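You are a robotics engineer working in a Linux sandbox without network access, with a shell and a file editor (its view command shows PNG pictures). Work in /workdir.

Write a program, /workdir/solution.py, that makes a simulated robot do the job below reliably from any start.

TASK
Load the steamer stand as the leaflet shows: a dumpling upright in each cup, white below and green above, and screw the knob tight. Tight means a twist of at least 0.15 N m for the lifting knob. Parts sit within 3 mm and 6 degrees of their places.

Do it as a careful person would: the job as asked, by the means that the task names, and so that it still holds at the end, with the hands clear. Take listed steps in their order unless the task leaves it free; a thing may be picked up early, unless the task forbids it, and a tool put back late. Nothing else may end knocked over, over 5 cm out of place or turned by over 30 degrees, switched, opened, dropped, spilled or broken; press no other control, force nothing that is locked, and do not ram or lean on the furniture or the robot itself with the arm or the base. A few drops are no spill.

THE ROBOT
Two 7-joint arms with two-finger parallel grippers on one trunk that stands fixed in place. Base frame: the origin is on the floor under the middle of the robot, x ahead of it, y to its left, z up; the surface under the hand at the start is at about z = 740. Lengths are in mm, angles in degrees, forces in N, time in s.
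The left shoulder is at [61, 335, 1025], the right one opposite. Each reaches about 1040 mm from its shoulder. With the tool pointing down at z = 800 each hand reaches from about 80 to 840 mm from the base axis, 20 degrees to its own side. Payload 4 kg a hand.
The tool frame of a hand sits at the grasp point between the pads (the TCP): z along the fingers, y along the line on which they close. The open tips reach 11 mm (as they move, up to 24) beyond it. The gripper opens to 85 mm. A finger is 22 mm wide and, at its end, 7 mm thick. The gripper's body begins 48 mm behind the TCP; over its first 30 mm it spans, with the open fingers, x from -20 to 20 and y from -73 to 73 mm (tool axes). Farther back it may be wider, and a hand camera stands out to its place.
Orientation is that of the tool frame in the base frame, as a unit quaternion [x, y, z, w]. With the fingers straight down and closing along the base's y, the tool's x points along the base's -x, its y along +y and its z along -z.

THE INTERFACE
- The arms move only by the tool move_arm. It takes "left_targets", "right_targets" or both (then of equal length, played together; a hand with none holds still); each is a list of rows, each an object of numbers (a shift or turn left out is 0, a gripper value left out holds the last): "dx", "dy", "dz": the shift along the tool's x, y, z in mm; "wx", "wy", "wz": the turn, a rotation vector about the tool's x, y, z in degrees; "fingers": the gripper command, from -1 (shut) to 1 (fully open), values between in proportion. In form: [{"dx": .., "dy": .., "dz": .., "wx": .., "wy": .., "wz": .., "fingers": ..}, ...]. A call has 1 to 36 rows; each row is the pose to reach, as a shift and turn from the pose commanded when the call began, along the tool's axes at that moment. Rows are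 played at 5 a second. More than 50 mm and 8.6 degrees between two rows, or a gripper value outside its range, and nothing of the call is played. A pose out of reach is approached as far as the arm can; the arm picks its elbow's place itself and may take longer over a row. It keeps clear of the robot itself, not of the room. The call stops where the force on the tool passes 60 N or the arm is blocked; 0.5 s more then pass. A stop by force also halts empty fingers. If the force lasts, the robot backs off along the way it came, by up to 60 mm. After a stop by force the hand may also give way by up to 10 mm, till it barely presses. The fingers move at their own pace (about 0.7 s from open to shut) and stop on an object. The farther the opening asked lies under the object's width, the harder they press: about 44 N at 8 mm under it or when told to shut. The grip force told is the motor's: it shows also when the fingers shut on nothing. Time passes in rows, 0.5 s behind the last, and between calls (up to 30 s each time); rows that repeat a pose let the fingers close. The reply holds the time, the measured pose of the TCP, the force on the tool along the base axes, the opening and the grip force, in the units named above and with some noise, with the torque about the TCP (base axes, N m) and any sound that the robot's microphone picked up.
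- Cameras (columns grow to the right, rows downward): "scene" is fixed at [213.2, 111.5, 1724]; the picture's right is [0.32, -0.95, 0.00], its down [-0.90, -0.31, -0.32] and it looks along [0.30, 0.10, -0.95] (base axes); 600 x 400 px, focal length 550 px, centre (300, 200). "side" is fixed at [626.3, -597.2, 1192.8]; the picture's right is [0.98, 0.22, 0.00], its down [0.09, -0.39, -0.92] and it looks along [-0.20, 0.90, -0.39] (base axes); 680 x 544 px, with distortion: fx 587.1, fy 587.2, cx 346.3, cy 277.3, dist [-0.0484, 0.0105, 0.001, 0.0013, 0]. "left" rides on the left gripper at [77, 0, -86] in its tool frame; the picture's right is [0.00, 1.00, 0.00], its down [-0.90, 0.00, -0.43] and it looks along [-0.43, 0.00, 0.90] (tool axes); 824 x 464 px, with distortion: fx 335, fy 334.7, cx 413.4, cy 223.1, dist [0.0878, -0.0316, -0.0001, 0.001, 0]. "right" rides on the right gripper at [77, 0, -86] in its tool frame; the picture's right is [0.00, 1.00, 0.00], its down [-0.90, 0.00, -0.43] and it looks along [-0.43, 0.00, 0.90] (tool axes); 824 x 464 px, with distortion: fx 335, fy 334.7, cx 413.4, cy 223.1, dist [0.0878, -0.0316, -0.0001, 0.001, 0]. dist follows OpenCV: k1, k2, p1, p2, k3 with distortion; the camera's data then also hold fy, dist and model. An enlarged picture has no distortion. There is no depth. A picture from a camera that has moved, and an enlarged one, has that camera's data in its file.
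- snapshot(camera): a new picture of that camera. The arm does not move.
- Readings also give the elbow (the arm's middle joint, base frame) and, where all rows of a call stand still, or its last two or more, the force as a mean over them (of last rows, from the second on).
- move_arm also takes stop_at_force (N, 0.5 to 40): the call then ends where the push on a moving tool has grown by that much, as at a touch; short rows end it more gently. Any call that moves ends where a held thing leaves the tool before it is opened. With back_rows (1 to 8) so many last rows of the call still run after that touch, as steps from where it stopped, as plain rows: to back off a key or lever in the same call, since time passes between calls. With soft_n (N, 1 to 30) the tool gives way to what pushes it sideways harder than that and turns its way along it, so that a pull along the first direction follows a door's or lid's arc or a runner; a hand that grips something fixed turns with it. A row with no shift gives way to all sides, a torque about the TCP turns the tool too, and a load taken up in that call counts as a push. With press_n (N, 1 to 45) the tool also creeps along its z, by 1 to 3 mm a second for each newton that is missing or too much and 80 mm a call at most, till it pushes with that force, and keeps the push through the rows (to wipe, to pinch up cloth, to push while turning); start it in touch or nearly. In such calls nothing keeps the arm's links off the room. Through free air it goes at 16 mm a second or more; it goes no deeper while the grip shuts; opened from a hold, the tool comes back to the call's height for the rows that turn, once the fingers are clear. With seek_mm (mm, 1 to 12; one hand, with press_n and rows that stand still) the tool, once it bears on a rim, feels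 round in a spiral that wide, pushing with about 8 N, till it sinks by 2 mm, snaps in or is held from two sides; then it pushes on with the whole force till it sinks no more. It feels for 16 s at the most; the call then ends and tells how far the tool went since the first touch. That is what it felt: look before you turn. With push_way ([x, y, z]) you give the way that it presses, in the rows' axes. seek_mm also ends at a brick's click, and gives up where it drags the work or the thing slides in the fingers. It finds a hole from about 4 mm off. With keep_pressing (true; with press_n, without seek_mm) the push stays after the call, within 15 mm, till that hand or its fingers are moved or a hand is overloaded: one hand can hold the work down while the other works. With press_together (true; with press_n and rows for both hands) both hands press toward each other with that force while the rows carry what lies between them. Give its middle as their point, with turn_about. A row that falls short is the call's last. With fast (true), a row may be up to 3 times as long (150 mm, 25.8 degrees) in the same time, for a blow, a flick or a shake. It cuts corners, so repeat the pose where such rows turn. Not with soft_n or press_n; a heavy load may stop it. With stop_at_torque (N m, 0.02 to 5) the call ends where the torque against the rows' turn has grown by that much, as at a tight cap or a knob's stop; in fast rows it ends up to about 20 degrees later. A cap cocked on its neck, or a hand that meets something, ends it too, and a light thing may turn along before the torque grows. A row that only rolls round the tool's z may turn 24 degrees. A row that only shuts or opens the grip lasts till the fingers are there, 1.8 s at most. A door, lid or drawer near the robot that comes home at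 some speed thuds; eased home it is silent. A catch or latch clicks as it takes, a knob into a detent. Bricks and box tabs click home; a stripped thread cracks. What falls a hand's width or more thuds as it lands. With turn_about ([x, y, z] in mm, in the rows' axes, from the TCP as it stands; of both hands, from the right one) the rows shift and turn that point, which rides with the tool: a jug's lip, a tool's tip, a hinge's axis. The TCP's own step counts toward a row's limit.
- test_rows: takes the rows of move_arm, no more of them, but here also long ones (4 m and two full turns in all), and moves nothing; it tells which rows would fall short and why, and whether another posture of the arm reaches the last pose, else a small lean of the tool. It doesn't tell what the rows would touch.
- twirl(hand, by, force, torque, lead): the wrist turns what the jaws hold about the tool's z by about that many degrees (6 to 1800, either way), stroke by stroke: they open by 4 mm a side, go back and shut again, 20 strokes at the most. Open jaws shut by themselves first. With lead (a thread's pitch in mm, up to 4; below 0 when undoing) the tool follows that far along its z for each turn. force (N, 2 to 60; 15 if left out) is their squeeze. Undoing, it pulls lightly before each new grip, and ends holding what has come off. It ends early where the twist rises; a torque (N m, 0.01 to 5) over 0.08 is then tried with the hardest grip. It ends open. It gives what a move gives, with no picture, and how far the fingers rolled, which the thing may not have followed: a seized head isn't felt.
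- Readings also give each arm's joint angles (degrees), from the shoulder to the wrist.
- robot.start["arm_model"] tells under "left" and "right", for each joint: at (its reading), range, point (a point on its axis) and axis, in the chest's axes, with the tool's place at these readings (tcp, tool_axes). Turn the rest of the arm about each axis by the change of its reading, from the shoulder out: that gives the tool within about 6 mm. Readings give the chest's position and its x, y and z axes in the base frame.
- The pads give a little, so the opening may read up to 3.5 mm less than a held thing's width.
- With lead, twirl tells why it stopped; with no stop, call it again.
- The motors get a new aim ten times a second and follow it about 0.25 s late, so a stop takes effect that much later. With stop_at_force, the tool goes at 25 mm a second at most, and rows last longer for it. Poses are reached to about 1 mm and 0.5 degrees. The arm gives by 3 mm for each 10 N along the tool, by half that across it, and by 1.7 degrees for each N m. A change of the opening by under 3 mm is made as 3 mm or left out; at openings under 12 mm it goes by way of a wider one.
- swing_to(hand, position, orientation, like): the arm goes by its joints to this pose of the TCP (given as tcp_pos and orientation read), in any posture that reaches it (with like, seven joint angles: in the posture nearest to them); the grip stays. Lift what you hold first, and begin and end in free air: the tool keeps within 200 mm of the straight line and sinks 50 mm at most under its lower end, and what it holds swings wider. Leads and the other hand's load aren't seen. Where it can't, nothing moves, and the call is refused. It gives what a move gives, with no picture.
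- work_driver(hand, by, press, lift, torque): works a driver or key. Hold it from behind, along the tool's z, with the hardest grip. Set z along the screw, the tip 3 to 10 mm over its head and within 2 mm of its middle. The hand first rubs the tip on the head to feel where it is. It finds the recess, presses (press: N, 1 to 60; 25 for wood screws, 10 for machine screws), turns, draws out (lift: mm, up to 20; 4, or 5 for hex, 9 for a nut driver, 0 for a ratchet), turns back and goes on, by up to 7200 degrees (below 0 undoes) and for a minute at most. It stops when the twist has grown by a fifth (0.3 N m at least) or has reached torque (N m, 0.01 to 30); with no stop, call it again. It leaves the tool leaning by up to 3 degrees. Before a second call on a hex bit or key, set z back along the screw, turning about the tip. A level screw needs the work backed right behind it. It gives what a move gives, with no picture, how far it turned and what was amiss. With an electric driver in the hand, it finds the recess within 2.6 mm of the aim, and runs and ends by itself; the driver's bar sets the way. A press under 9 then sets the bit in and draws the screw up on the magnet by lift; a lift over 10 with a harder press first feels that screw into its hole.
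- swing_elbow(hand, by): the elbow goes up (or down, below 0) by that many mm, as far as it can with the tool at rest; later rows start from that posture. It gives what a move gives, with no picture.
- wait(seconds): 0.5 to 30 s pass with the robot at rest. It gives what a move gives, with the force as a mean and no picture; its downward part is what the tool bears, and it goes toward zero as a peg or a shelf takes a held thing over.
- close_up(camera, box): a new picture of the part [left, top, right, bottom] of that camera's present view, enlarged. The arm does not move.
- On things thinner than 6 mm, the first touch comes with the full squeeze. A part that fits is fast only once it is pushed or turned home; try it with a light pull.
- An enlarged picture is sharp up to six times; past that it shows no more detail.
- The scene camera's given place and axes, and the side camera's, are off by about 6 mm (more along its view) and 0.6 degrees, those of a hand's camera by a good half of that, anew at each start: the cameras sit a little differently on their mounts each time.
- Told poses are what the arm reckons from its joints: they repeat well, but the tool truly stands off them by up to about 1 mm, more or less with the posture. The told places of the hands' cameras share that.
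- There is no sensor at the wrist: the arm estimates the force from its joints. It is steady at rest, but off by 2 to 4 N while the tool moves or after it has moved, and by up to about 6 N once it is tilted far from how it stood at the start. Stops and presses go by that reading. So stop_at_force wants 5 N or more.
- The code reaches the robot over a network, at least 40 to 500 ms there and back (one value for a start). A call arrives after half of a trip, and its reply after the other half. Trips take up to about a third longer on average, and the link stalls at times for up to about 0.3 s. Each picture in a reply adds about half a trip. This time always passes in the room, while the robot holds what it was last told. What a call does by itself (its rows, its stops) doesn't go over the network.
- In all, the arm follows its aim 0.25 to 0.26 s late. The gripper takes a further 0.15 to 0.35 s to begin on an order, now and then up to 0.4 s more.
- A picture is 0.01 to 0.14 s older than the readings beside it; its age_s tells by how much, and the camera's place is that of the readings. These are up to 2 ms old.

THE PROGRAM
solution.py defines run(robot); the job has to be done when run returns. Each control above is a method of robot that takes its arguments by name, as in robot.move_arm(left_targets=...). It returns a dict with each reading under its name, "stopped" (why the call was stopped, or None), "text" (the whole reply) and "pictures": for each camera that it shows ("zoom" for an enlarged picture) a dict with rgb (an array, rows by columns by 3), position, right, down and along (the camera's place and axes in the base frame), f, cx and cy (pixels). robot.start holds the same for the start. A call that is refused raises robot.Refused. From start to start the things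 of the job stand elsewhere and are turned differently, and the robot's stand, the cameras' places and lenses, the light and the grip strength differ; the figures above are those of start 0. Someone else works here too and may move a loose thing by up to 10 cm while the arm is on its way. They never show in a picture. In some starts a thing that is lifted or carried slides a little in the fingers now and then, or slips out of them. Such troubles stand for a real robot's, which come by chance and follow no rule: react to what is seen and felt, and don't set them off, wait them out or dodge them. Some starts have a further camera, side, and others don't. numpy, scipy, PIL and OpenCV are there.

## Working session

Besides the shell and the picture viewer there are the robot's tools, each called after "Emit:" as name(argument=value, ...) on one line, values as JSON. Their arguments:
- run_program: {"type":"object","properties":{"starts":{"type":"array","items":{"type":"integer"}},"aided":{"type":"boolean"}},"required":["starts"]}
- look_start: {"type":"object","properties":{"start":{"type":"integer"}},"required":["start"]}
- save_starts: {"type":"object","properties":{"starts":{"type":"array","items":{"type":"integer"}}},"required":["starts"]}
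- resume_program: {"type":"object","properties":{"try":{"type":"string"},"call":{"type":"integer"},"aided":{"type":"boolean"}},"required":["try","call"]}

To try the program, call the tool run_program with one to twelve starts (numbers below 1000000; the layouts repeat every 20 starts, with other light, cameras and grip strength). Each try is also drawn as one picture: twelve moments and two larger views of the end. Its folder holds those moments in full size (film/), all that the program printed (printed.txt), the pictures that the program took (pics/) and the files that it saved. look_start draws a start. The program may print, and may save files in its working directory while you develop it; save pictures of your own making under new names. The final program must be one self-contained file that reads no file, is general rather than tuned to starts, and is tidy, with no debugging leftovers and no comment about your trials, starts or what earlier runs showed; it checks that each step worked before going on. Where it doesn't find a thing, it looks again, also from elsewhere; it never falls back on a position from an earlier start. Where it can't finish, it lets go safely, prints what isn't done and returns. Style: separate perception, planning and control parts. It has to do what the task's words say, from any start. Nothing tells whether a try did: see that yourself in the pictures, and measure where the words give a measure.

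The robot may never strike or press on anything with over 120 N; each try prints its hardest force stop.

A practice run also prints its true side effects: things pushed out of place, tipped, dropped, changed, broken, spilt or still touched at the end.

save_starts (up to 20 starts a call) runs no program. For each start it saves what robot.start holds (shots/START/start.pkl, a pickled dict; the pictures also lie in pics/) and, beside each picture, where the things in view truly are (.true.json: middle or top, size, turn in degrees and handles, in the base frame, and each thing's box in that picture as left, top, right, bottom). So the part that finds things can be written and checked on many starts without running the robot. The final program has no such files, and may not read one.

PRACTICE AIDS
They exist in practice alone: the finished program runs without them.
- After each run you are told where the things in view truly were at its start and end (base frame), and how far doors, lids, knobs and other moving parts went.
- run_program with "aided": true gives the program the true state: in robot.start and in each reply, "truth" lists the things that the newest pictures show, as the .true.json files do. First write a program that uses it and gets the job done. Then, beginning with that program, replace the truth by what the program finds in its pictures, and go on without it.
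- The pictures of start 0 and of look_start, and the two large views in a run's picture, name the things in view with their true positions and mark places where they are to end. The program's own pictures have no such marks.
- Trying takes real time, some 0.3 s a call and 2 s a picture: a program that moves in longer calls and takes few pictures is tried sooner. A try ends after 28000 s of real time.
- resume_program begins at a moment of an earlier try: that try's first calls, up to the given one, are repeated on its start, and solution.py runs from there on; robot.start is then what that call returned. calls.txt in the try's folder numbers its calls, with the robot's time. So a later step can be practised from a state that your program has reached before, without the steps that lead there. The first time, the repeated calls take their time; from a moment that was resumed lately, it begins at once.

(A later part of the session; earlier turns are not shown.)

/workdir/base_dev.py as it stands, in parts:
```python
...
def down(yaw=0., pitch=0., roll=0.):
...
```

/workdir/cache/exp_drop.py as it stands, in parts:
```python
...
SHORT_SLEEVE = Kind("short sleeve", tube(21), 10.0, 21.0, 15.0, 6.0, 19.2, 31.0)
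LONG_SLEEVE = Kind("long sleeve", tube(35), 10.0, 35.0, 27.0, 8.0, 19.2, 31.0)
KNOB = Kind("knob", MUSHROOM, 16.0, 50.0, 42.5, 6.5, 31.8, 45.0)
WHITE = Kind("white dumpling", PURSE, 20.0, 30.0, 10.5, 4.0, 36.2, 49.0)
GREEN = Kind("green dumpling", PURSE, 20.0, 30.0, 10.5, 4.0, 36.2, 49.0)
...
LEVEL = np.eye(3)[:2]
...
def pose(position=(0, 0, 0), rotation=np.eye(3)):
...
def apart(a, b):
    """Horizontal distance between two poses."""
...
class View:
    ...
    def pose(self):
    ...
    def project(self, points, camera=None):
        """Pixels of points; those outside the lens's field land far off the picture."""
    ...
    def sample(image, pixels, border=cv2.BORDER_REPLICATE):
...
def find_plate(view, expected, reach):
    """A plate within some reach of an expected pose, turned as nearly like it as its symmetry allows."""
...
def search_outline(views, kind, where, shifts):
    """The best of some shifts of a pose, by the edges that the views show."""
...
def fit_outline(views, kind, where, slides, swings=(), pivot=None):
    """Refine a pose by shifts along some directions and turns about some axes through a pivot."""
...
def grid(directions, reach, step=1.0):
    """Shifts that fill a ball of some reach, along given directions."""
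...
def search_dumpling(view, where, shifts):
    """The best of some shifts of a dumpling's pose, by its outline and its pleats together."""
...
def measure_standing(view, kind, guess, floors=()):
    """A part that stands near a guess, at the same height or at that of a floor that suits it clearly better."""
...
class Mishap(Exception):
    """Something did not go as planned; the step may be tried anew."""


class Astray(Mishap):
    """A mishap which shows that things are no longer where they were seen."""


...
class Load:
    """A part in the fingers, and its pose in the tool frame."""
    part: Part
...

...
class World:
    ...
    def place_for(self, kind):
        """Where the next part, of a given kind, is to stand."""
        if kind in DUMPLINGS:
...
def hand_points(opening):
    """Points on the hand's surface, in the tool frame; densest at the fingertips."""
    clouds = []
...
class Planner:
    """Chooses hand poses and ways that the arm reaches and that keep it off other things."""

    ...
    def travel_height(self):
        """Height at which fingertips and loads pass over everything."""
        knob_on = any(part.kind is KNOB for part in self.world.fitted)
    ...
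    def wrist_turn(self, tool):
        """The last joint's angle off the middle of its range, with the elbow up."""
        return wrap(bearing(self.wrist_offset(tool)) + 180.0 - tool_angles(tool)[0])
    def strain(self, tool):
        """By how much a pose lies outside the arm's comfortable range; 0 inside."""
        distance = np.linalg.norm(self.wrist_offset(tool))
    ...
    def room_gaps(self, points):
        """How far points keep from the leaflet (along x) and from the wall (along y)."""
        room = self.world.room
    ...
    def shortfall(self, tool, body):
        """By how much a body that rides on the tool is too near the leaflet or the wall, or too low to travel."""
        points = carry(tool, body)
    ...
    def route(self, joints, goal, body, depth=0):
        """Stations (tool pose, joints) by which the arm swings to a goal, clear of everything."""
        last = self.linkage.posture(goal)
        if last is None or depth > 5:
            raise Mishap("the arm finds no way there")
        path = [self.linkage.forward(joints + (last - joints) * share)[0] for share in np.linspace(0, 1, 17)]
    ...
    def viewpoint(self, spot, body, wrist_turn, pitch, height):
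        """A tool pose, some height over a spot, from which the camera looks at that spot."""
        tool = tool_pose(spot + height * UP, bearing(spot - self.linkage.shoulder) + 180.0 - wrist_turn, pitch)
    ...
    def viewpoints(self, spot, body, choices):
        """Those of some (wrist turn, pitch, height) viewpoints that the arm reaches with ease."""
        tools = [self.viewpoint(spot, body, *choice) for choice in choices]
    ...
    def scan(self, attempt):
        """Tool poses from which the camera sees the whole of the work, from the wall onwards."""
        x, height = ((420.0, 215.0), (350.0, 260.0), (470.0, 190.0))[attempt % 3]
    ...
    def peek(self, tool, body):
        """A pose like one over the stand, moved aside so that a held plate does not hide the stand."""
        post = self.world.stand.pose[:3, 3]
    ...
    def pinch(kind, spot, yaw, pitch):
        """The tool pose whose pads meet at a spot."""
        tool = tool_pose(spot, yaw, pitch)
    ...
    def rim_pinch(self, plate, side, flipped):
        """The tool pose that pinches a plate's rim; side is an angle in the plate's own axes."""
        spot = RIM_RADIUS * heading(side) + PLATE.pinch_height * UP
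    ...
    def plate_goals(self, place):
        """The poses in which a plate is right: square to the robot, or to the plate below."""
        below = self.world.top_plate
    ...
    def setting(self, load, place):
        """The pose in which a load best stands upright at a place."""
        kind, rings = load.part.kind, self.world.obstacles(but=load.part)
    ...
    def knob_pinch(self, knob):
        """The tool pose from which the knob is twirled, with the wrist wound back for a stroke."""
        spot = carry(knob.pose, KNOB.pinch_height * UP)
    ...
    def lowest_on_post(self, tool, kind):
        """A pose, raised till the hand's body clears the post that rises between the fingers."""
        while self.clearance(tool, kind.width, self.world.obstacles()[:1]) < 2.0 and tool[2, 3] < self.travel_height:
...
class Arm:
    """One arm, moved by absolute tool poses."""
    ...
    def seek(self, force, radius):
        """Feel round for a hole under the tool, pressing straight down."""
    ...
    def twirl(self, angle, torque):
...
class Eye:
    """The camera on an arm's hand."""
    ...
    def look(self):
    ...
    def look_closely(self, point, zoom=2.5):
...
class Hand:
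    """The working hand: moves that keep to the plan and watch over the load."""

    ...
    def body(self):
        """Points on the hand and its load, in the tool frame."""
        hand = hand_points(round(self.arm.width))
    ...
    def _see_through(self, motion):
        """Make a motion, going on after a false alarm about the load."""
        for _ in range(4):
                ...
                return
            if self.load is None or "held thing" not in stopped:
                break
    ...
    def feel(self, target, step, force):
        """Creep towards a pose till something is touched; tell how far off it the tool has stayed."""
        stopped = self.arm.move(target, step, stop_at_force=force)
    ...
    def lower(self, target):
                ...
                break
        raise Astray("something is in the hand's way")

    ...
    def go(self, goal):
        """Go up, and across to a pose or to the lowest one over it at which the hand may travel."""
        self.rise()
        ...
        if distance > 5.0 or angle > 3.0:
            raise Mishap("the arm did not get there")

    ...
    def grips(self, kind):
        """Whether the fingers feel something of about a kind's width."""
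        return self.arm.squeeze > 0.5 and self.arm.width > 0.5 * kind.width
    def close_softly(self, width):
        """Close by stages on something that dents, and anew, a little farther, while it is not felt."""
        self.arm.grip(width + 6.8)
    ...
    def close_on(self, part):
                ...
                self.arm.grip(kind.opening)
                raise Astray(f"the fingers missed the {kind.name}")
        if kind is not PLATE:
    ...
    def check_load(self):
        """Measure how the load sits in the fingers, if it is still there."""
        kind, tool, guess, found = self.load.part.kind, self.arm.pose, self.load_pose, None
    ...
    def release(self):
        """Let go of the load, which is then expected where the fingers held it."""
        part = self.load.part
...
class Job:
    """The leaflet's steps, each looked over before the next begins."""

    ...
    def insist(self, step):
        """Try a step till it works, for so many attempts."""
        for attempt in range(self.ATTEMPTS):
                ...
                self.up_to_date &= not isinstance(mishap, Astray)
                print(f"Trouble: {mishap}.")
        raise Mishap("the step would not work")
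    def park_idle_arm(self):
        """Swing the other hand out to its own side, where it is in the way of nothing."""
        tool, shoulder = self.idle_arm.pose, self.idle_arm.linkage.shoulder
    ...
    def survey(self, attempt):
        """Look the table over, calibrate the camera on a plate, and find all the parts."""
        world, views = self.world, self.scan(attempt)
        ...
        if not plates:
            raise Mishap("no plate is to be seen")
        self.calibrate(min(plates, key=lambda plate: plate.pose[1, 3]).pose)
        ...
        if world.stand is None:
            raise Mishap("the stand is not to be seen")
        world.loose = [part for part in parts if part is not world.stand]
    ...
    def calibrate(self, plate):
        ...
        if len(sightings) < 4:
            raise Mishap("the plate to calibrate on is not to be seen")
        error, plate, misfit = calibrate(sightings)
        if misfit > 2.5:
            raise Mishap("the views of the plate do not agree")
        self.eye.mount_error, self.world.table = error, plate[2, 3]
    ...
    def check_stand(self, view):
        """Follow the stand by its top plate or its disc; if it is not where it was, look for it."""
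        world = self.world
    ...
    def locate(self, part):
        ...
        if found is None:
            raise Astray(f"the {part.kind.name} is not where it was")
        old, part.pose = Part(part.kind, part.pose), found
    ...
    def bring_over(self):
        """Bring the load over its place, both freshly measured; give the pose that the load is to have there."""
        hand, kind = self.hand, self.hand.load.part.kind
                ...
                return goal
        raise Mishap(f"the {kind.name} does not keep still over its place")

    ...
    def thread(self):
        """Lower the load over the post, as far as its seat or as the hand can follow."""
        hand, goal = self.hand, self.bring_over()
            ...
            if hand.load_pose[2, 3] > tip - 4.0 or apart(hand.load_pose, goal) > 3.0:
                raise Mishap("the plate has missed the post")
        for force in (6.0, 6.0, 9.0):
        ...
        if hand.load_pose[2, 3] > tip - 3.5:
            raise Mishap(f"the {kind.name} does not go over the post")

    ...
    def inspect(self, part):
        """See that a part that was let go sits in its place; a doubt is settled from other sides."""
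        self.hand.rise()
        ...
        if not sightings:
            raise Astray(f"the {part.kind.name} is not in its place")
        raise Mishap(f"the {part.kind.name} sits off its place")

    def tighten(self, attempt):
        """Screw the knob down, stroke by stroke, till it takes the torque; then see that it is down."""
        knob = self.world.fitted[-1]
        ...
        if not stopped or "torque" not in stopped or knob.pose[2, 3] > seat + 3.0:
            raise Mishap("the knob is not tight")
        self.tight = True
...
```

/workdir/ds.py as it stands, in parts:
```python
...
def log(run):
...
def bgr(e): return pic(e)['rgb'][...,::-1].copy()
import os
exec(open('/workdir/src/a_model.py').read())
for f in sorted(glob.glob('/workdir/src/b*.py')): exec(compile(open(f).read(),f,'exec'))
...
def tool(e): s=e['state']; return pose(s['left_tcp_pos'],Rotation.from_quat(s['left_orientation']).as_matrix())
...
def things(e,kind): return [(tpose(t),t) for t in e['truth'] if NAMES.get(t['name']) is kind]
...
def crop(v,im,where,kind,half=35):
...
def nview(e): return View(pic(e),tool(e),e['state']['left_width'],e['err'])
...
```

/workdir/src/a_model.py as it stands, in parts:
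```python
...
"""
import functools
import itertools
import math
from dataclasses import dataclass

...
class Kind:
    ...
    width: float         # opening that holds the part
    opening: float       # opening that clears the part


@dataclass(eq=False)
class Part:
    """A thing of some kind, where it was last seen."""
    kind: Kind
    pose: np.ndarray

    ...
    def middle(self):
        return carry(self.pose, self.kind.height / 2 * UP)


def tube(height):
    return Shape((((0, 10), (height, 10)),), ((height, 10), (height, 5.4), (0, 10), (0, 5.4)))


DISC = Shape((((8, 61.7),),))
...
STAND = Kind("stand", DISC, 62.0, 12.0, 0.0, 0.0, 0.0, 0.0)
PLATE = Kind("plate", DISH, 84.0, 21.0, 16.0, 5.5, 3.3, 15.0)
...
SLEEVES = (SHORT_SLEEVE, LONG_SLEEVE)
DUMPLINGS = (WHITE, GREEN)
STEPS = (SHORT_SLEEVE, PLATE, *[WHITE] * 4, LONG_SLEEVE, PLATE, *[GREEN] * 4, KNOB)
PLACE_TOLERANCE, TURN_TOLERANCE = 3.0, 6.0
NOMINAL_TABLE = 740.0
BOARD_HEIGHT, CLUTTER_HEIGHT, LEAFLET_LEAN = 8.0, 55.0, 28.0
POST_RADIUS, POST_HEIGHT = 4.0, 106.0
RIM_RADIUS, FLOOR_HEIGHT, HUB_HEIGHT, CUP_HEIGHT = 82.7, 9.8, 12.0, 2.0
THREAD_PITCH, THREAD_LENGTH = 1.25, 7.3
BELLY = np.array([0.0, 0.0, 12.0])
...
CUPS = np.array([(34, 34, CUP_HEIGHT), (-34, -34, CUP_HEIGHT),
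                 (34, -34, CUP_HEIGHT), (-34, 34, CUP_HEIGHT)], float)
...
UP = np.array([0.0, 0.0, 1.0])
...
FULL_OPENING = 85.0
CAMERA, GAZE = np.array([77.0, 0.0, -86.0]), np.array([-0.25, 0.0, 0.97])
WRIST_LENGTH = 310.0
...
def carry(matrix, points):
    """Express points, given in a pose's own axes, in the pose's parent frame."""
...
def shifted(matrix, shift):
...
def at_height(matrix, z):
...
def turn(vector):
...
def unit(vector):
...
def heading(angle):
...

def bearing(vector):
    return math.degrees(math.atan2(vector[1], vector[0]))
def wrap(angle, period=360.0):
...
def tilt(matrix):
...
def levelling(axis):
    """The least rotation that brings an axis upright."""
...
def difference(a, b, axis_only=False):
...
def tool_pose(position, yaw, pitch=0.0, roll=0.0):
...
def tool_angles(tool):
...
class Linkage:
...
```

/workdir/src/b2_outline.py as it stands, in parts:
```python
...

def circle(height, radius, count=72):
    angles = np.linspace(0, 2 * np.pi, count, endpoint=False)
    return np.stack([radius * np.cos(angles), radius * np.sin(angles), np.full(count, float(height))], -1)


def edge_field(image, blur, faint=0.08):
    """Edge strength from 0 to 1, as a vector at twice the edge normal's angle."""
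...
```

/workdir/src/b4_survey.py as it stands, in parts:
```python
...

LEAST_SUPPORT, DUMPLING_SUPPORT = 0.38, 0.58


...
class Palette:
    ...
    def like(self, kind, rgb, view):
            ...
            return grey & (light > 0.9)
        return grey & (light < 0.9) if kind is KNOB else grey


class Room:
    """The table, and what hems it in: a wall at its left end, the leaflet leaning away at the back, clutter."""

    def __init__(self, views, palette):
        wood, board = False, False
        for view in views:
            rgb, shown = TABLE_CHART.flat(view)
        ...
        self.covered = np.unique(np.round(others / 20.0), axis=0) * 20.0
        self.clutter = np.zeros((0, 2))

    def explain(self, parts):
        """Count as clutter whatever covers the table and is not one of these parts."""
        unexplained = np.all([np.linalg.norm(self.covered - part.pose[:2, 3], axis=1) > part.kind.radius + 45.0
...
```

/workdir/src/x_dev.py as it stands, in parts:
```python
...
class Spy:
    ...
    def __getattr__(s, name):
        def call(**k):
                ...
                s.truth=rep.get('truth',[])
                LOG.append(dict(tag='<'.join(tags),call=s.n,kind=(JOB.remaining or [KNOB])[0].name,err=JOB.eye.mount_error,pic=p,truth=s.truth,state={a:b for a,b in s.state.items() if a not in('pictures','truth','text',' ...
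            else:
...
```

```bash
cd /workdir; cat > t36.py <<'E'
from ds import *
for s in (13,14,12,5,10,9,15,16):
    L=log(f'027_start{s}'); out=[]
    E=[e for e in L if 'inspect' in e['tag'] and e['tag'].startswith('look_from')]
    st=[t for e in L for t in e['truth'] if t['name']=='steamer stand'][-1]['centre'][:2]
    for kn,kind,z in (('white dumpling',LONG_SLEEVE,785),('green dumpling',KNOB,839)):
        out.append(kind.name[:2]+' absent '+' '.join(f"{measure_standing(nview(e),kind,pose([*st,z])).support:.2f}" for e in E if e['kind']==kn))
    for kn,kind in (('long sleeve',WHITE),('knob',GREEN)):
        for e in [e for e in L if (e['kind']==kn and 'inspect' in e['tag'] and e['tag'].startswith('look_from')) or (kn=='knob' and 'tighten' in e['tag'])]:
            v=nview(e); r=[]
            for w,t in things(e,kind):
                f=search_dumpling(v,w,grid(LEVEL,8.0,.5)); r.append(f"{f.support:.2f}/{apart(f.pose,w):.1f}")
            out.append('['+' '.join(r)+']')
    print(s,' '.join(out))
E
python t36.py; grep -h "sight<seated" runs/027*/printed.txt | grep standing | awk '{print $3,$4,$5,$6}' | sed 's/sight<seated//; s/ err//' | sort | tr '\n' ';'
```

```text
13 lo absent 0.29 0.35 0.34 0.38 kn absent 0.36 0.36 0.38 0.45 [0.83/1.0 0.70/0.7 0.62/0.7 0.85/0.5] [0.85/1.1 0.31/4.6 0.76/1.1 0.72/0.7] [0.68/0.7 0.79/0.7 0.47/0.0 0.83/0.7] [0.86/1.1 0.82/1.1 0.86/0.5 0.83/0.7] [0.87/0.7 0.82/0.7 0.82/0.0 0.82/0.7]
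14 lo absent 0.31 0.36 0.35 0.44 kn absent 0.37 0.37 0.42 0.51 [0.79/1.5 0.60/0.7 0.59/0.7 0.79/0.7] [0.89/1.8 0.34/0.7 0.51/6.5 0.82/1.1] [0.52/2.2 0.87/1.6 0.62/1.8 0.81/1.6] [0.87/2.2 0.85/1.6 0.90/1.5 0.87/1.5] [0.88/2.2 0.86/1.6 0.92/1.1 0.87/1.5]
12 lo absent 0.36 0.35 0.35 0.43 kn absent 0.33 0.35 0.40 0.48 [0.75/0.7 0.94/0.5 0.89/0.5 0.87/0.5]
5 lo absent 0.37 0.36 0.37 0.41 kn absent 0.37 0.37 0.39 0.37 [0.87/0.7 0.62/0.5 0.52/0.5 0.90/0.7] [0.87/0.5 0.30/3.5 0.80/0.7 0.71/1.0] [0.74/1.0 0.78/0.5 0.53/1.6 0.85/0.7] [0.88/0.0 0.88/0.0 0.91/0.7 0.81/0.7] [0.88/0.5 0.85/0.0 0.88/0.5 0.86/0.5]
10 lo absent 0.28 0.31 0.33 0.39 kn absent 0.31 0.34 0.40 0.46 [0.77/0.7 0.61/0.0 0.59/1.1 0.78/0.0] [0.83/0.7 0.33/0.7 0.70/0.0 0.67/1.0] [0.66/0.7 0.76/0.0 0.46/0.7 0.81/1.0] [0.82/0.5 0.77/0.0 0.84/0.7 0.73/0.0] [0.81/0.5 0.75/0.5 0.80/0.5 0.78/0.0]
9 lo absent 0.34 0.37 0.38 0.42 kn absent 0.40 0.43 0.41 0.32 0.52 0.29 [0.84/1.6 0.72/1.6 0.75/1.5 0.90/2.1] [0.84/1.4 0.30/6.0 0.68/1.6 0.69/1.5] [0.64/4.9 0.85/1.1 0.55/1.6 0.90/1.5] [0.90/1.1 0.84/1.4 0.89/1.6 0.81/1.6] [0.89/1.8 0.86/1.4 0.89/1.8 0.82/2.5]
15 lo absent 0.29 0.33 0.33 0.37 kn absent 0.34 0.32 0.24 0.39 0.28 0.48 [0.73/1.0 0.67/1.1 0.51/0.5 0.87/1.1] [0.85/0.5 0.38/0.5 0.73/0.7 0.66/0.0] [0.69/0.5 0.78/0.7 0.53/0.5 0.82/0.0] [0.84/0.7 0.77/0.5 0.86/0.5 0.76/0.5] [0.82/0.7 0.80/0.0 0.84/0.7 0.84/0.0]
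16 lo absent 0.38 0.37 0.38 0.41 kn absent 0.35 0.36 0.39 0.48 [0.80/0.0 0.90/0.0 0.82/0.5 0.94/0.5] [0.88/0.5 0.35/1.1 0.71/1.1 0.67/1.0] [0.76/0.5 0.82/0.7 0.58/0.0 0.88/1.1] [0.87/1.1 0.84/0.7 0.92/1.1 0.83/0.7] [0.87/1.0 0.86/1.1 0.86/1.1 0.88/0.7]
knob  s=0.78;knob  s=0.80;knob  s=0.82;knob  s=0.83;knob  s=0.83;knob  s=0.84;knob  s=0.84;long sleeve  s=0.54;long sleeve  s=0.54;long sleeve  s=0.56;long sleeve  s=0.57;long sleeve  s=0.58;long sleeve  s=0.59;long sleeve  s=0.60;long sleeve  s=0.60;short sleeve  s=0.47;short sleeve  s=0.48;short sleeve  s=0.49;short sleeve  s=0.52;short sleeve  s=0.53;short sleeve  s=0.53;short sleeve  s=0.54;short sleeve  s=0.54;
```

```bash
cd /workdir; cat > t36.py <<'E'
from ds import *
ims=[]
for s in (13,14,12,5,10,9,15,16):
    L=log(f'027_start{s}'); out=[]
    st=[t for e in L for t in e['truth'] if t['name']=='steamer stand'][-1]['centre'][:2]
    def sup(e,kind,z):
        v=nview(e); w=pose([*st,z]); f=fit_outline([v],kind,search_outline([v],kind,w,grid(LEVEL,3.0)),LEVEL); return f"{f.support:.2f}/{apart(f.pose,w):.0f}"
    E=[e for e in L if 'inspect' in e['tag'] and e['tag'].startswith('look_from')]
    out.append('lo abs '+' '.join(sup(e,LONG_SLEEVE,785) for e in E if e['kind']=='white dumpling'))
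    out.append('pres '+' '.join(sup(e,LONG_SLEEVE,785) for e in L if e['kind']=='long sleeve' and 'inspect' in e['tag']))
    P=[e for e in L if e['kind']=='plate' and e['tag'].startswith('look_from<bring')]
    out.append('peek '+sup(P[-1],LONG_SLEEVE,785))
    out.append('| sh abs '+' '.join(sup(e,SHORT_SLEEVE,752) for e in best for best in [L[:5]]) if 0 else '| sh abs '+' '.join(sup(e,SHORT_SLEEVE,752) for e in L[:5] if abs(tool(e)[1,3]-st[1])<170))
    out.append('pres '+' '.join(sup(e,SHORT_SLEEVE,752) for e in L if e['kind']=='short sleeve' and 'inspect' in e['tag'])+' peek '+sup(P[0],SHORT_SLEEVE,752))
    print(s,' '.join(out))
    if s in (13,5):
        for e,kind,z in (([e for e in E if e['kind']=='white dumpling'][-1],LONG_SLEEVE,785),([e for e in L if e['kind']=='long sleeve' and 'seated' in e['tag']][0],LONG_SLEEVE,785),(P[-1],LONG_SLEEVE,785),([e for e in L if e['kind']=='short sleeve' and 'seated' in e['tag']][0],SHORT_SLEEVE,752),(P[0],SHORT_SLEEVE,752)):
            v=nview(e); ims.append(cv2.resize(crop(v,bgr(e),pose([*st,z]),kind),(240,240)))
cv2.imwrite('pics/seat.png',np.vstack([np.hstack(ims[:5]),np.hstack(ims[5:])]))
E
python t36.py
```

```text
13 lo abs 0.29/2 0.26/2 0.34/3 0.35/3 pres 0.48/1 0.57/1 peek 0.52/1 | sh abs 0.00/3 0.20/1 0.19/3 pres 0.37/1 0.53/1 peek 0.47/0
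14 lo abs 0.27/2 0.32/3 0.30/2 0.38/3 pres 0.57/1 0.57/1 peek 0.50/1 | sh abs 0.00/3 0.23/3 0.19/3 pres 0.42/1 0.48/1 peek 0.47/1
12 lo abs 0.28/3 0.35/4 0.35/3 0.35/3 pres 0.53/1 0.56/0 peek 0.54/0 | sh abs 0.00/3 0.22/2 0.19/3 pres 0.37/1 0.48/1 peek 0.44/1
5 lo abs 0.28/3 0.35/3 0.33/3 0.35/3 pres 0.44/3 0.54/0 peek 0.57/0 | sh abs 0.00/3 0.23/1 0.18/2 pres 0.45/0 0.53/1 peek 0.44/0
10 lo abs 0.26/2 0.31/3 0.29/3 0.33/2 pres 0.45/0 0.54/1 peek 0.46/0 | sh abs 0.04/2 0.21/3 0.19/3 pres 0.35/0 0.52/0 peek 0.46/0
9 lo abs 0.31/2 0.33/3 0.30/2 0.42/4 pres 0.52/2 0.60/2 peek 0.59/2 | sh abs 0.00/3 0.26/2 0.19/3 pres 0.42/2 0.49/2 peek 0.44/2
15 lo abs 0.25/3 0.34/3 0.33/4 0.29/3 pres 0.44/1 0.60/1 peek 0.50/1 | sh abs 0.02/4 0.21/3 0.19/4 pres 0.37/0 0.54/0 peek 0.43/0
16 lo abs 0.31/3 0.35/4 0.35/4 0.36/2 pres 0.56/0 0.60/0 peek 0.56/0 | sh abs 0.00/3 0.22/2 0.22/4 pres 0.40/1 0.54/1 peek 0.49/1
```

View /workdir/pics/seat.png

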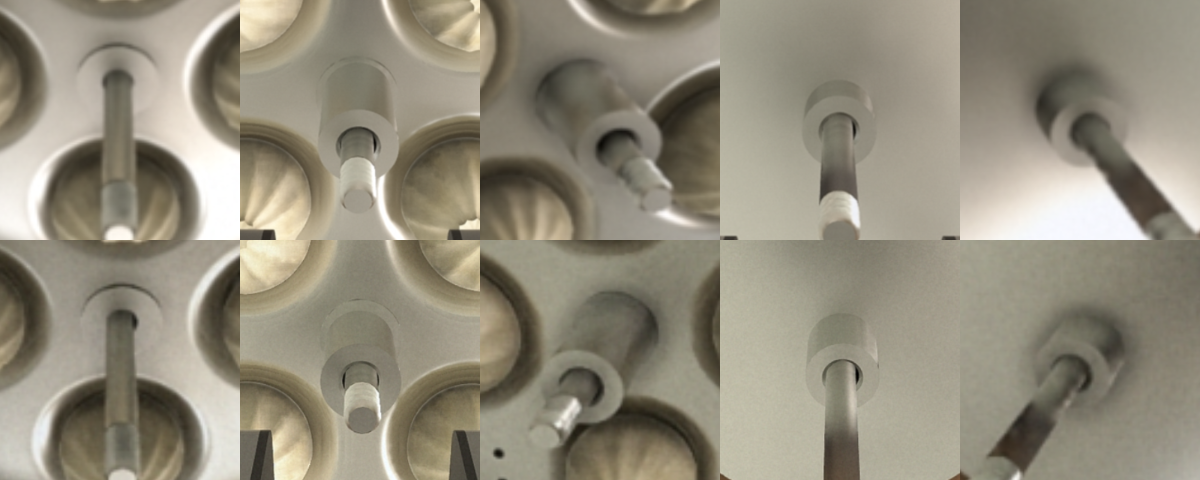

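```bash
cd /workdir; mkdir -p cache/v1 && cp src/* cache/v1/ && python - <<'E'
import re
def sub(f,a,b,n=1):
    s=open(f).read(); assert s.count(a)>=1,(f,a); open(f,'w').write(s.replace(a,b,n))
A='src/a_model.py'
sub(A,'''    opening: float       # opening that clears the part

''','''    opening: float       # opening that clears the part

    @functools.cached_property
    def surface(self):
        """Points on the part's surface, in its own axes."""
        return np.vstack([np.zeros(3)] + [circle(*ring, 24) for body in self.shape.bodies for ring in body])

''')
sub(A,'''        return carry(self.pose, self.kind.height / 2 * UP)

''','''        return carry(self.pose, self.kind.height / 2 * UP)

    @property
    def surface(self):
        return carry(self.pose, self.kind.surface)

''')
sub(A,'''BOARD_HEIGHT, CLUTTER_HEIGHT, LEAFLET_LEAN = 8.0, 55.0, 28.0
POST_RADIUS, POST_HEIGHT = 4.0, 106.0
''','''BOARD_HEIGHT, CLUTTER_HEIGHT, LEAFLET_LEAN = 8.0, 55.0, 28.0
POST_RADIUS, POST_HEIGHT, PEG_HEIGHT = 4.0, 106.0, 20.0
DUMPLING_GIVE = 3.8
''')
sub(A,'''def bearing(vector):''','''def circle(height, radius, count=72):
    angles = np.linspace(0, 2 * np.pi, count, endpoint=False)
    return np.stack([radius * np.cos(angles), radius * np.sin(angles), np.full(count, float(height))], -1)


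def bearing(vector):''')
sub(A,'from dataclasses import dataclass','from dataclasses import dataclass, field, replace')
sub(A,'import functools\n','import contextlib\nimport functools\n')
sub('src/b2_outline.py','''def circle(height, radius, count=72):
    angles = np.linspace(0, 2 * np.pi, count, endpoint=False)
    return np.stack([radius * np.cos(angles), radius * np.sin(angles), np.full(count, float(height))], -1)


''','')
B='src/b4_survey.py'
sub(B,'''LEAST_SUPPORT, DUMPLING_SUPPORT = 0.38, 0.58
''','''LEAST_SUPPORT, FALLEN_SUPPORT, DUMPLING_SUPPORT, SURE_SUPPORT = 0.38, 0.53, 0.58, 0.6
''')
sub(B,'''        self.clutter = np.zeros((0, 2))
''','''        self.clutter = np.zeros((0, 2))
        inland = ndimage.distance_transform_edt(top) * TABLE_CHART.step > 55.0
        self.spots = TABLE_CHART.place(np.argwhere(inland[::6, ::6]) * 6)
''')
sub(B,'''        return grey & (light < 0.9) if kind is KNOB else grey

''','''        return grey & (light < 0.9) if kind is KNOB else grey

    def suits(self, part, views):
        """Whether a part is green in some views just if its kind is."""
        points = part.middle + circle(0.0, 6.0, 8)
        green = [self.like(GREEN, view.sample(view.rgb, view.project(points)), view) for view in views]
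        return (np.mean(green) > 0.5) == (part.kind is GREEN)

''')
E
cat > src/c_plan.py <<'E'


# =============================================================================
# Planning
# =============================================================================


class Failure(Exception):
    """The job cannot be finished."""


class Mishap(Exception):
    """Something did not go as planned; the step may be tried anew."""


class Astray(Mishap):
    """A mishap which shows that things are no longer where they were seen."""


@dataclass
class Grasp:
    """A tool pose that takes a part, and the openings that hold and clear the part there."""
    tool: np.ndarray
    width: float
    opening: float
    proper: bool                # whether the part can be fitted with this hold
    slide: np.ndarray = None    # level shift by which the hand comes in under an overhang


@dataclass
class Load:
    """A part in the fingers, and its pose in the tool frame."""
    part: Part
    held: np.ndarray
    grasp: Grasp

    @property
    def points(self):
        kind = self.part.kind
        return carry(self.held, np.vstack([circle(height, kind.radius, 16) for height in (0.0, kind.height)]))


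class World:
    """What is known about the table: where things stand, where lost ones were last, and what to keep off."""

    def __init__(self, room):
        self.room, self.table = room, NOMINAL_TABLE
        self.stand, self.loose, self.fitted, self.traces = None, [], [], []
        self.boards, self.pegs = [], []

    def furnish(self, stand, loose):
        """Note the things as they are laid out; those that are raised stand on boards, the steel ones on pegs."""
        self.stand, self.loose = stand, loose
        raised = [part for part in loose if part.pose[2, 3] > self.table + BOARD_HEIGHT / 2]
        self.boards = [part.pose[:2, 3] for part in raised]
        self.pegs = [part.pose[:2, 3] for part in raised if part.kind not in DUMPLINGS]
        self.room.explain([stand, *loose])

    @property
    def remaining(self):
        """The kinds of the parts that are still to be fitted, in their order."""
        kinds = list(STEPS)
        for part in self.fitted:
            kinds.remove(part.kind)
        return kinds

    @property
    def top_plate(self):
        return next((part for part in reversed(self.fitted) if part.kind is PLATE), None)

    @property
    def post_top(self):
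        return self.table + POST_HEIGHT

    @property
    def stack_top(self):
        """The point on the post up to which sleeves and plates are stacked."""
        stack = sum(HUB_HEIGHT if part.kind is PLATE else part.kind.height
                    for part in self.fitted if part.kind in (PLATE, *SLEEVES))
        return self.stand.pose[:3, 3] + (STAND.height + stack) * UP

    @property
    def cups(self):
        return carry(self.top_plate.pose, CUPS) if self.top_plate else np.zeros((0, 3))

    def in_cup(self, cup):
        return next((part for part in self.fitted if np.linalg.norm(part.pose[:3, 3] - cup) < 15.0), None)

    def place_for(self, kind):
        """Where the next part, of a given kind, is to stand."""
        if kind in DUMPLINGS:
            return next(cup for cup in self.cups if self.in_cup(cup) is None)
        return self.stack_top + THREAD_LENGTH * (kind is KNOB) * UP

    def floor_under(self, part):
        """The height that fingers meet beside a part."""
        lowest = max(part.surface[:, 2].min(), self.table)
        floors = [other.pose[2, 3] + FLOOR_HEIGHT for other in [*self.loose, *self.fitted]
                  if other.kind is PLATE and apart(other.pose, part.pose) < RIM_RADIUS]
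        return max([lowest] + [floor for floor in floors if floor < lowest + FLOOR_HEIGHT + 2.0])

    def move_stand(self, motion):
        for part in [self.stand, *self.fitted]:
            part.pose = motion @ part.pose

    def lose(self, part, *more_poses):
        """Count a part as lost, last known at its pose and then at any further ones."""
        (self.loose if part in self.loose else self.fitted).remove(part)
        self.traces += [Part(part.kind, where) for where in (part.pose, *more_poses)]

    def obstacles(self, but=None):
        """Upright rings (x, y, inner radius, outer radius, bottom, top) round the post and all things but one."""
        rings = [(*self.stand.pose[:2, 3], 0.0, POST_RADIUS, self.table, self.post_top)]
        rings += [(*peg, 0.0, POST_RADIUS, self.table, self.table + PEG_HEIGHT) for peg in self.pegs]
        rings += [(*spot, 0.0, 25.0, self.table, self.table + CLUTTER_HEIGHT) for spot in self.room.clutter]
        for part in [self.stand, *self.loose, *self.fitted]:
            if part is not but:
                kind, (x, y, z) = part.kind, part.middle
                lean = math.sin(math.radians(tilt(part.pose)))
                radius = kind.radius + lean * max(kind.height / 2 - kind.radius / 2, 0.0)
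                half = kind.height / 2 * abs(part.pose[2, 2]) + lean * kind.radius
                inner, bottom = (RIM_RADIUS - 1.5, z - half + 5.0) if kind is PLATE else (0.0, z - half)
                rings.append((x, y, inner, radius, bottom, z + half))
        return np.array(rings)


def ring_gap(points, rings, overhangs=False):
    """How far points keep from rings; unless overhangs are allowed for, each ring reaches down to the table."""
    low, high = points.min(0), points.max(0)
    rings = rings[np.all(np.maximum(low[:2] - rings[:, :2], rings[:, :2] - high[:2]) < rings[:, 3:4] + 20.0, axis=1)]
    _, _, inner, outer, bottom, top = rings.T
    radial = np.linalg.norm(points[:, None, :2] - rings[:, :2], axis=2)
    open_middle = (inner > 0) & (low[2] > bottom - 10.0)
    across = np.maximum(radial - outer, np.where(open_middle, inner - radial, -99.0))
    above = np.maximum(points[:, 2:] - top, bottom - points[:, 2:] if overhangs else -99.0)
    outside = np.hypot(np.maximum(across, 0), np.maximum(above, 0))
    return (outside + np.minimum(np.maximum(across, above), 0)).min(initial=99.0)


@functools.lru_cache(maxsize=None)
def hand_points(opening):
    """Points on the hand's surface, in the tool frame; densest at the fingertips."""
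    clouds = []
    for box in hand_boxes(opening):
        step = 5.0 if box[2][1] > -20 else 9.0 if box[2][1] > -90 else 30.0
        axes = [np.linspace(a, b, math.ceil((b - a) / step) + 1) for a, b in box]
        cloud = np.stack(np.meshgrid(*axes), -1).reshape(-1, 3)
        clouds.append(cloud[np.any((cloud == cloud.min(0)) | (cloud == cloud.max(0)), axis=1)])
    return np.vstack(clouds)


@functools.lru_cache(maxsize=None)
def headroom(opening, pitch):
    """How high over a floor the TCP has to stay: the fingertips keep just clear, the rest well clear."""
    points = hand_points(opening)
    return float((np.where(points[:, 2] > -20.0, 1.5, 8.0) - carry(tool_pose((0, 0, 0), 0.0, pitch), points)[:, 2]).max())


def cheapest(options):
    """The choice of the least cost among (cost, choice) pairs."""
    return min(options, key=lambda option: option[0])[1]


class Planner:
    """Chooses hand poses and ways that the arm reaches and that keep it off other things."""

    REACH = (272.0, 700.0)
    WRIST_TURN = 145.0
    ROOMY = 12.0
    UPRIGHT = 10.0
    YAWS = np.arange(0.0, 360.0, 15.0)
    PITCHES = (0, 10, -10, 20, -20, 30, -30)
    MAKESHIFT_PITCHES = (0, 15, -15, 30, -30, -37, -42, 42, 49, 55)
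    RESTING_PITCHES = range(-44, 57, 2)

    def __init__(self, world, linkage):
        self.world, self.linkage, self.failed = world, linkage, []

    # ----- Reach and clearance -----

    @property
    def travel_height(self):
        """Height at which fingertips and loads pass over everything."""
        tops = [part.surface[:, 2].max() for part in [*self.world.loose, *self.world.fitted]]
        return max(self.world.post_top + 24.0, max(tops, default=0.0) + 18.0)

    def wrist_offset(self, tool):
        return tool[:3, 3] - WRIST_LENGTH * tool[:3, 2] - self.linkage.shoulder

    def wrist_turn(self, tool):
        """The last joint's angle off the middle of its range, with the elbow up."""
        return wrap(bearing(self.wrist_offset(tool)) + 180.0 - tool_angles(tool)[0])

    def strain(self, tool):
        """By how much a pose lies outside the arm's comfortable range; 0 inside."""
        distance = np.linalg.norm(self.wrist_offset(tool))
        return (max(self.REACH[0] - distance, distance - self.REACH[1], 0.0)
                + max(abs(self.wrist_turn(tool)) - self.WRIST_TURN, 0.0))

    def overhead(self, tool):
        return at_height(tool, self.world.post_top + 74.0)

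    def reaches(self, tool):
        """Whether the arm comes down to a pose with no joint near its stop."""
        low, high = self.linkage.limits.T
        postures = (self.linkage.posture(where) for where in (tool, self.overhead(tool)))
        return all(joints is not None and np.all((joints > low + 4.0) & (joints < high - 4.0)) for joints in postures)

    def room_gaps(self, points):
        """How far points keep from the leaflet (along x) and from the wall (along y)."""
        room = self.world.room
        x, y, z = points.T
        before = room.leaflet_foot + (z - self.world.table) * math.tan(math.radians(LEAFLET_LEAN)) - x
        beside = np.maximum(room.leaflet_span[0] - y, y - room.leaflet_span[1])
        return np.array([np.maximum(before, beside).min(), room.wall - y.max()])

    def clearance(self, tool, opening, rings, overhangs=False):
        points = carry(tool, hand_points(opening))
        low = points[points[:, 2] < max(rings[:, 5].max() + self.ROOMY, points[:, 2].min() + 1.0)]
        return min(self.room_gaps(points).min(), ring_gap(low, rings, overhangs))

    def cost(self, tool, opening, rings, slide=None):
        """Cost of coming straight down from the travel height to a pose, or beside it and then sliding in."""
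        entry = tool if slide is None else shifted(tool, -slide)
        strain = max(self.strain(tool), self.strain(self.overhead(entry)))
        if strain > 40.0:
            return 1000.0 + strain
        gap = self.clearance(entry, opening, rings)
        for share in () if slide is None else (0.5, 1.0):
            gap = min(gap, self.clearance(shifted(entry, share * slide), opening, rings, overhangs=True))
        return (3.0 * strain + max(self.ROOMY - gap, 0.0) + 10.0 * max(3.0 - gap, 0.0)
                + abs(self.wrist_turn(tool)) / 100.0)

    def aversion(self, tool):
        """Cost of repeating a grasp that has failed."""
        return 25.0 * sum(difference(tool, other)[0] < 35.0 and abs(tool[:3, 1] @ other[:3, 1]) > 0.93
                          for other in self.failed)

    @staticmethod
    def in_sight(tool, point, rings):
        """Whether nothing stands between the hand camera and a point."""
        ray = carry(tool, CAMERA) - point
        return ring_gap(point + np.arange(12.0, np.linalg.norm(ray), 5.0)[:, None] * unit(ray), rings, True) > 4.0

    # ----- Ways through free air -----

    def shortfall(self, tool, body):
        """By how much a body that rides on the tool is too near the leaflet or the wall, or too low to travel."""
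        points = carry(tool, body)
        return np.maximum(np.r_[20.0 - self.room_gaps(points), self.travel_height - points[:, 2].min()], 0.0)

    def raised(self, tool, body):
        return shifted(tool, self.shortfall(tool, body)[2] * UP)

    def cleared(self, tool, body):
        tool = self.raised(tool, body)
        return shifted(tool, -self.shortfall(tool, body) * (1, 1, 0))

    def route(self, joints, goal, body, depth=0):
        """Stations (tool pose, joints) by which the arm swings to a goal, clear of everything."""
        last = self.linkage.posture(goal)
        if last is None or depth > 5:
            raise Mishap("the arm finds no way there")
        path = [self.linkage.forward(joints + (last - joints) * share)[0] for share in np.linspace(0, 1, 17)]
        lacks = np.array([self.shortfall(tool, body) for tool in path])
        excess = (lacks - np.maximum(lacks[0], lacks[-1]) - (3.0, 3.0, 6.0)).max(1)
        if excess.max() < 0.0:
            return [(goal, last)]
        worst = np.argmax(excess)
        via = shifted(path[worst], (lacks[worst] + 15.0 * (lacks[worst] > 0)) * (-1, -1, 1))
        first = self.route(joints, via, body, depth + 1)
        return first + self.route(first[-1][1], goal, body, depth + 1)

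    # ----- Places to look from, and to look at -----

    def viewpoint(self, spot, body, wrist_turn, pitch, height):
        """A tool pose, some height over a spot, from which the camera looks at that spot."""
        tool = tool_pose(spot + height * UP, bearing(spot - self.linkage.shoulder) + 180.0 - wrist_turn, pitch)
        camera, gaze = carry(tool, CAMERA), tool[:3, :3] @ GAZE
        seen = camera + gaze * (spot[2] - camera[2]) / gaze[2]
        return self.cleared(shifted(tool, spot - seen), body)

    def viewpoints(self, spot, body, choices):
        """Those of some (wrist turn, pitch, height) viewpoints that the arm reaches with ease."""
        tools = [self.viewpoint(spot, body, *choice) for choice in choices]
        return [tool for tool in tools if self.strain(tool) < 20.0]

    def three_sides(self, spot, body, but):
        """Up to three viewpoints, well apart, from which as little as possible hides a spot."""
        turns = (120, 0, -120, 60, -60, 150, -150, 90, -90, 30, -30)
        tools = self.viewpoints(spot, body, [(way, pitch, 110) for pitch in (-12, -30) for way in turns])
        rings, chosen = self.world.obstacles(but), []
        rings = rings[(rings[:, 2] > 0) | (np.linalg.norm(rings[:, :2] - spot[:2], axis=1) > rings[:, 3])]
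        for tool in sorted(tools, key=lambda tool: not self.in_sight(tool, spot, rings)):
            if all(np.linalg.norm(carry(tool, CAMERA) - carry(other, CAMERA)) > 70.0 for other in chosen):
                chosen.append(tool)
        return sorted(chosen[:3], key=self.wrist_turn)

    def scan(self, attempt):
        """Tool poses from which the camera sees the whole of the work, from the wall onwards."""
        x, height = ((420.0, 215.0), (350.0, 260.0), (470.0, 190.0))[attempt % 3]
        tools = [tool_pose((x, self.world.room.wall - back, self.world.table + height), 90.0)
                 for back in np.arange(80.0, 700.0, 140.0) + 35.0 * (attempt % 3)]
        return [tool for tool in tools if self.strain(tool) < 30.0]

    def peek(self, tool, body):
        """A pose like one over the stand, moved aside so that a held plate does not hide the stand."""
        post = self.world.stand.pose[:3, 3]
        options = []
        for swing in (0, 20, -20, 40, -40, 60, -60, 90, -90, 120, -120):
            turned = pose(post, turn(swing * UP)) @ pose(-post) @ tool
            aside = shifted(turned, 150.0 * unit((post - turned[:3, 3]) * (1, 1, 0)))
            options.append((self.strain(aside) + self.shortfall(aside, body)[:2].sum() + abs(swing) / 20.0, aside))
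        return self.cleared(cheapest(options), body)

    def haunts(self, kind, leads, patches):
        """Points near which a lost part may have come to rest, likeliest first; leads and patches have been seen."""
        world, post = self.world, self.world.stand.pose[:2, 3]
        traces = [trace.middle[:2] for trace in reversed(world.traces) if trace.kind is kind] or [post]
        patches = sorted(patches, key=lambda patch: np.linalg.norm(patch - traces[0]))
        near = [patch for patch in patches if np.linalg.norm(patch - traces[0]) < 130.0]
        spots = [*leads, *near, *traces, *(traces[0] + circle(0, 55.0, 6)[:, :2]), *world.cups[:, :2], *patches,
                 *(post + circle(0, 80.0, 8)[:, :2]), *(traces[0] + circle(0, 105.0, 12)[:, :2])]
        points = []
        for spot in spots:
            off_post = np.linalg.norm(spot - post)
            on_plate = world.top_plate is not None and off_post < PLATE.radius
            floors = [world.top_plate.pose[2, 3]] if on_plate else []
            for floor in floors + [world.table] * (not on_plate or off_post > 55.0):
                point = np.r_[spot, floor + 22.0]
                if all(np.linalg.norm(point - other) > max(28.0, kind.radius) for other in points):
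                    points.append(point)
        return points

    # ----- Grasps that fit a part, and poses that set it in its place -----

    @staticmethod
    def pinch(kind, spot, yaw, pitch, width=None):
        """The tool pose whose pads meet at a spot."""
        tool = tool_pose(spot, yaw, pitch)
        return shifted(tool, -tool[:3, 2] * (tip_reach(width or kind.width) - kind.pinch_depth))

    def rim_pinch(self, plate, side, flipped):
        """The tool pose that pinches a plate's rim; side is an angle in the plate's own axes."""
        spot = RIM_RADIUS * heading(side) + PLATE.pinch_height * UP
        return plate @ self.pinch(PLATE, spot, side + (90.0 if flipped else -90.0), 0.0)

    def plate_goals(self, place):
        """The poses in which a plate is right: square to the robot, or to the plate below."""
        below = self.world.top_plate
        yaw = 0.0 if below is None else bearing(below.pose[:3, 0])
        return [pose(place, turn((yaw + quarter) * UP)) for quarter in (0, 90, 180, 270)]

    @staticmethod
    def plate_swing(start, goal):
        return abs(wrap(bearing(goal[:3, 0]) - bearing(start[:3, 0]))) / 60.0

    @staticmethod
    def release_lift(kind):
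        """How far over its place a part is let go: the hand cannot follow the short sleeve all the way down."""
        return 25.0 * (kind is SHORT_SLEEVE) * UP

    def plate_takes(self, plate, place, rings):
        """(Cost, tool pose) of ways to take a plate so that it can also be set at a place."""
        for quarter, offset, flipped in itertools.product((0, 90, 180, 270), (0.0, 22.5, 45.0), (False, True)):
            side = quarter + (offset if flipped else -offset)
            take = self.rim_pinch(plate.pose, side, flipped)
            put = min(self.cost(self.rim_pinch(goal, side, flipped), PLATE.opening, rings)
                      + self.plate_swing(plate.pose, goal) for goal in self.plate_goals(place))
            yield self.cost(take, PLATE.opening, rings) + self.aversion(take) + put + (offset == 0.0), take

    def upright_takes(self, part, place, rings):
        """(Cost, tool pose) of ways to take an upright part so that it can also be stood at a place."""
        kind, least = part.kind, math.inf
        here, there = carry(part.pose, kind.pinch_height * UP), place + self.release_lift(kind) + kind.pinch_height * UP
        for pitch in self.PITCHES:
            penalty = 0.3 * abs(pitch) + 2.0 * (pitch < 0)
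            if penalty < least:
                put = min(self.cost(self.pinch(kind, there, yaw, pitch), kind.opening, rings) for yaw in self.YAWS)
                for take in [self.pinch(kind, here, yaw, pitch) for yaw in self.YAWS]:
                    cost = (self.cost(take, kind.opening, rings) + self.aversion(take) + put + penalty
                            + 8.0 * (not self.in_sight(take, part.middle, rings)))
                    least = min(least, cost)
                    yield cost, take

    def grasp(self, part):
        """The proper grasp of a part; None if the part leans, lies or is hemmed in."""
        kind, rings, place = part.kind, self.world.obstacles(but=part), self.world.place_for(part.kind)
        if kind is PLATE:
            return Grasp(cheapest(self.plate_takes(part, place, rings)), kind.width, kind.opening, True)
        if tilt(part.pose) > self.UPRIGHT:
            return None
        tool = cheapest(self.upright_takes(part, place, rings))
        return Grasp(tool, kind.width, kind.opening, True) if self.clearance(tool, kind.opening, rings) > 0.5 else None

    def setting(self, load, place):
        """The pose in which a load best stands upright at a place."""
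        kind, rings = load.part.kind, self.world.obstacles(but=load.part)
        grip = np.linalg.inv(load.held)
        if kind is PLATE:
            return min(self.plate_goals(place), key=lambda goal: self.plate_swing(load.part.pose, goal)
                       + self.cost(goal @ grip, kind.opening, rings))
        goals = [pose(place, turn((yaw - tool_angles(grip)[0]) * UP)) for yaw in self.YAWS]
        return min(goals, key=lambda goal: self.cost(shifted(goal @ grip, self.release_lift(kind)), kind.opening, rings))

    def misplacement(self, kind, where):
        """How far a pose is from the next place of a kind, as a share of what is allowed."""
        place = self.world.place_for(kind)
        askew = min(difference(goal, where)[1] for goal in self.plate_goals(place)) if kind is PLATE else tilt(where)
        return max(np.linalg.norm(where[:3, 3] - place) / PLACE_TOLERANCE, askew / TURN_TOLERANCE)

    def knob_pinch(self, knob):
        """The tool pose from which the knob is twirled, with the wrist wound back for a stroke."""
        spot = carry(knob.pose, KNOB.pinch_height * UP)
        return self.pinch(KNOB, spot, bearing(spot - self.linkage.shoulder) + 180.0 + 100.0, 0.0)

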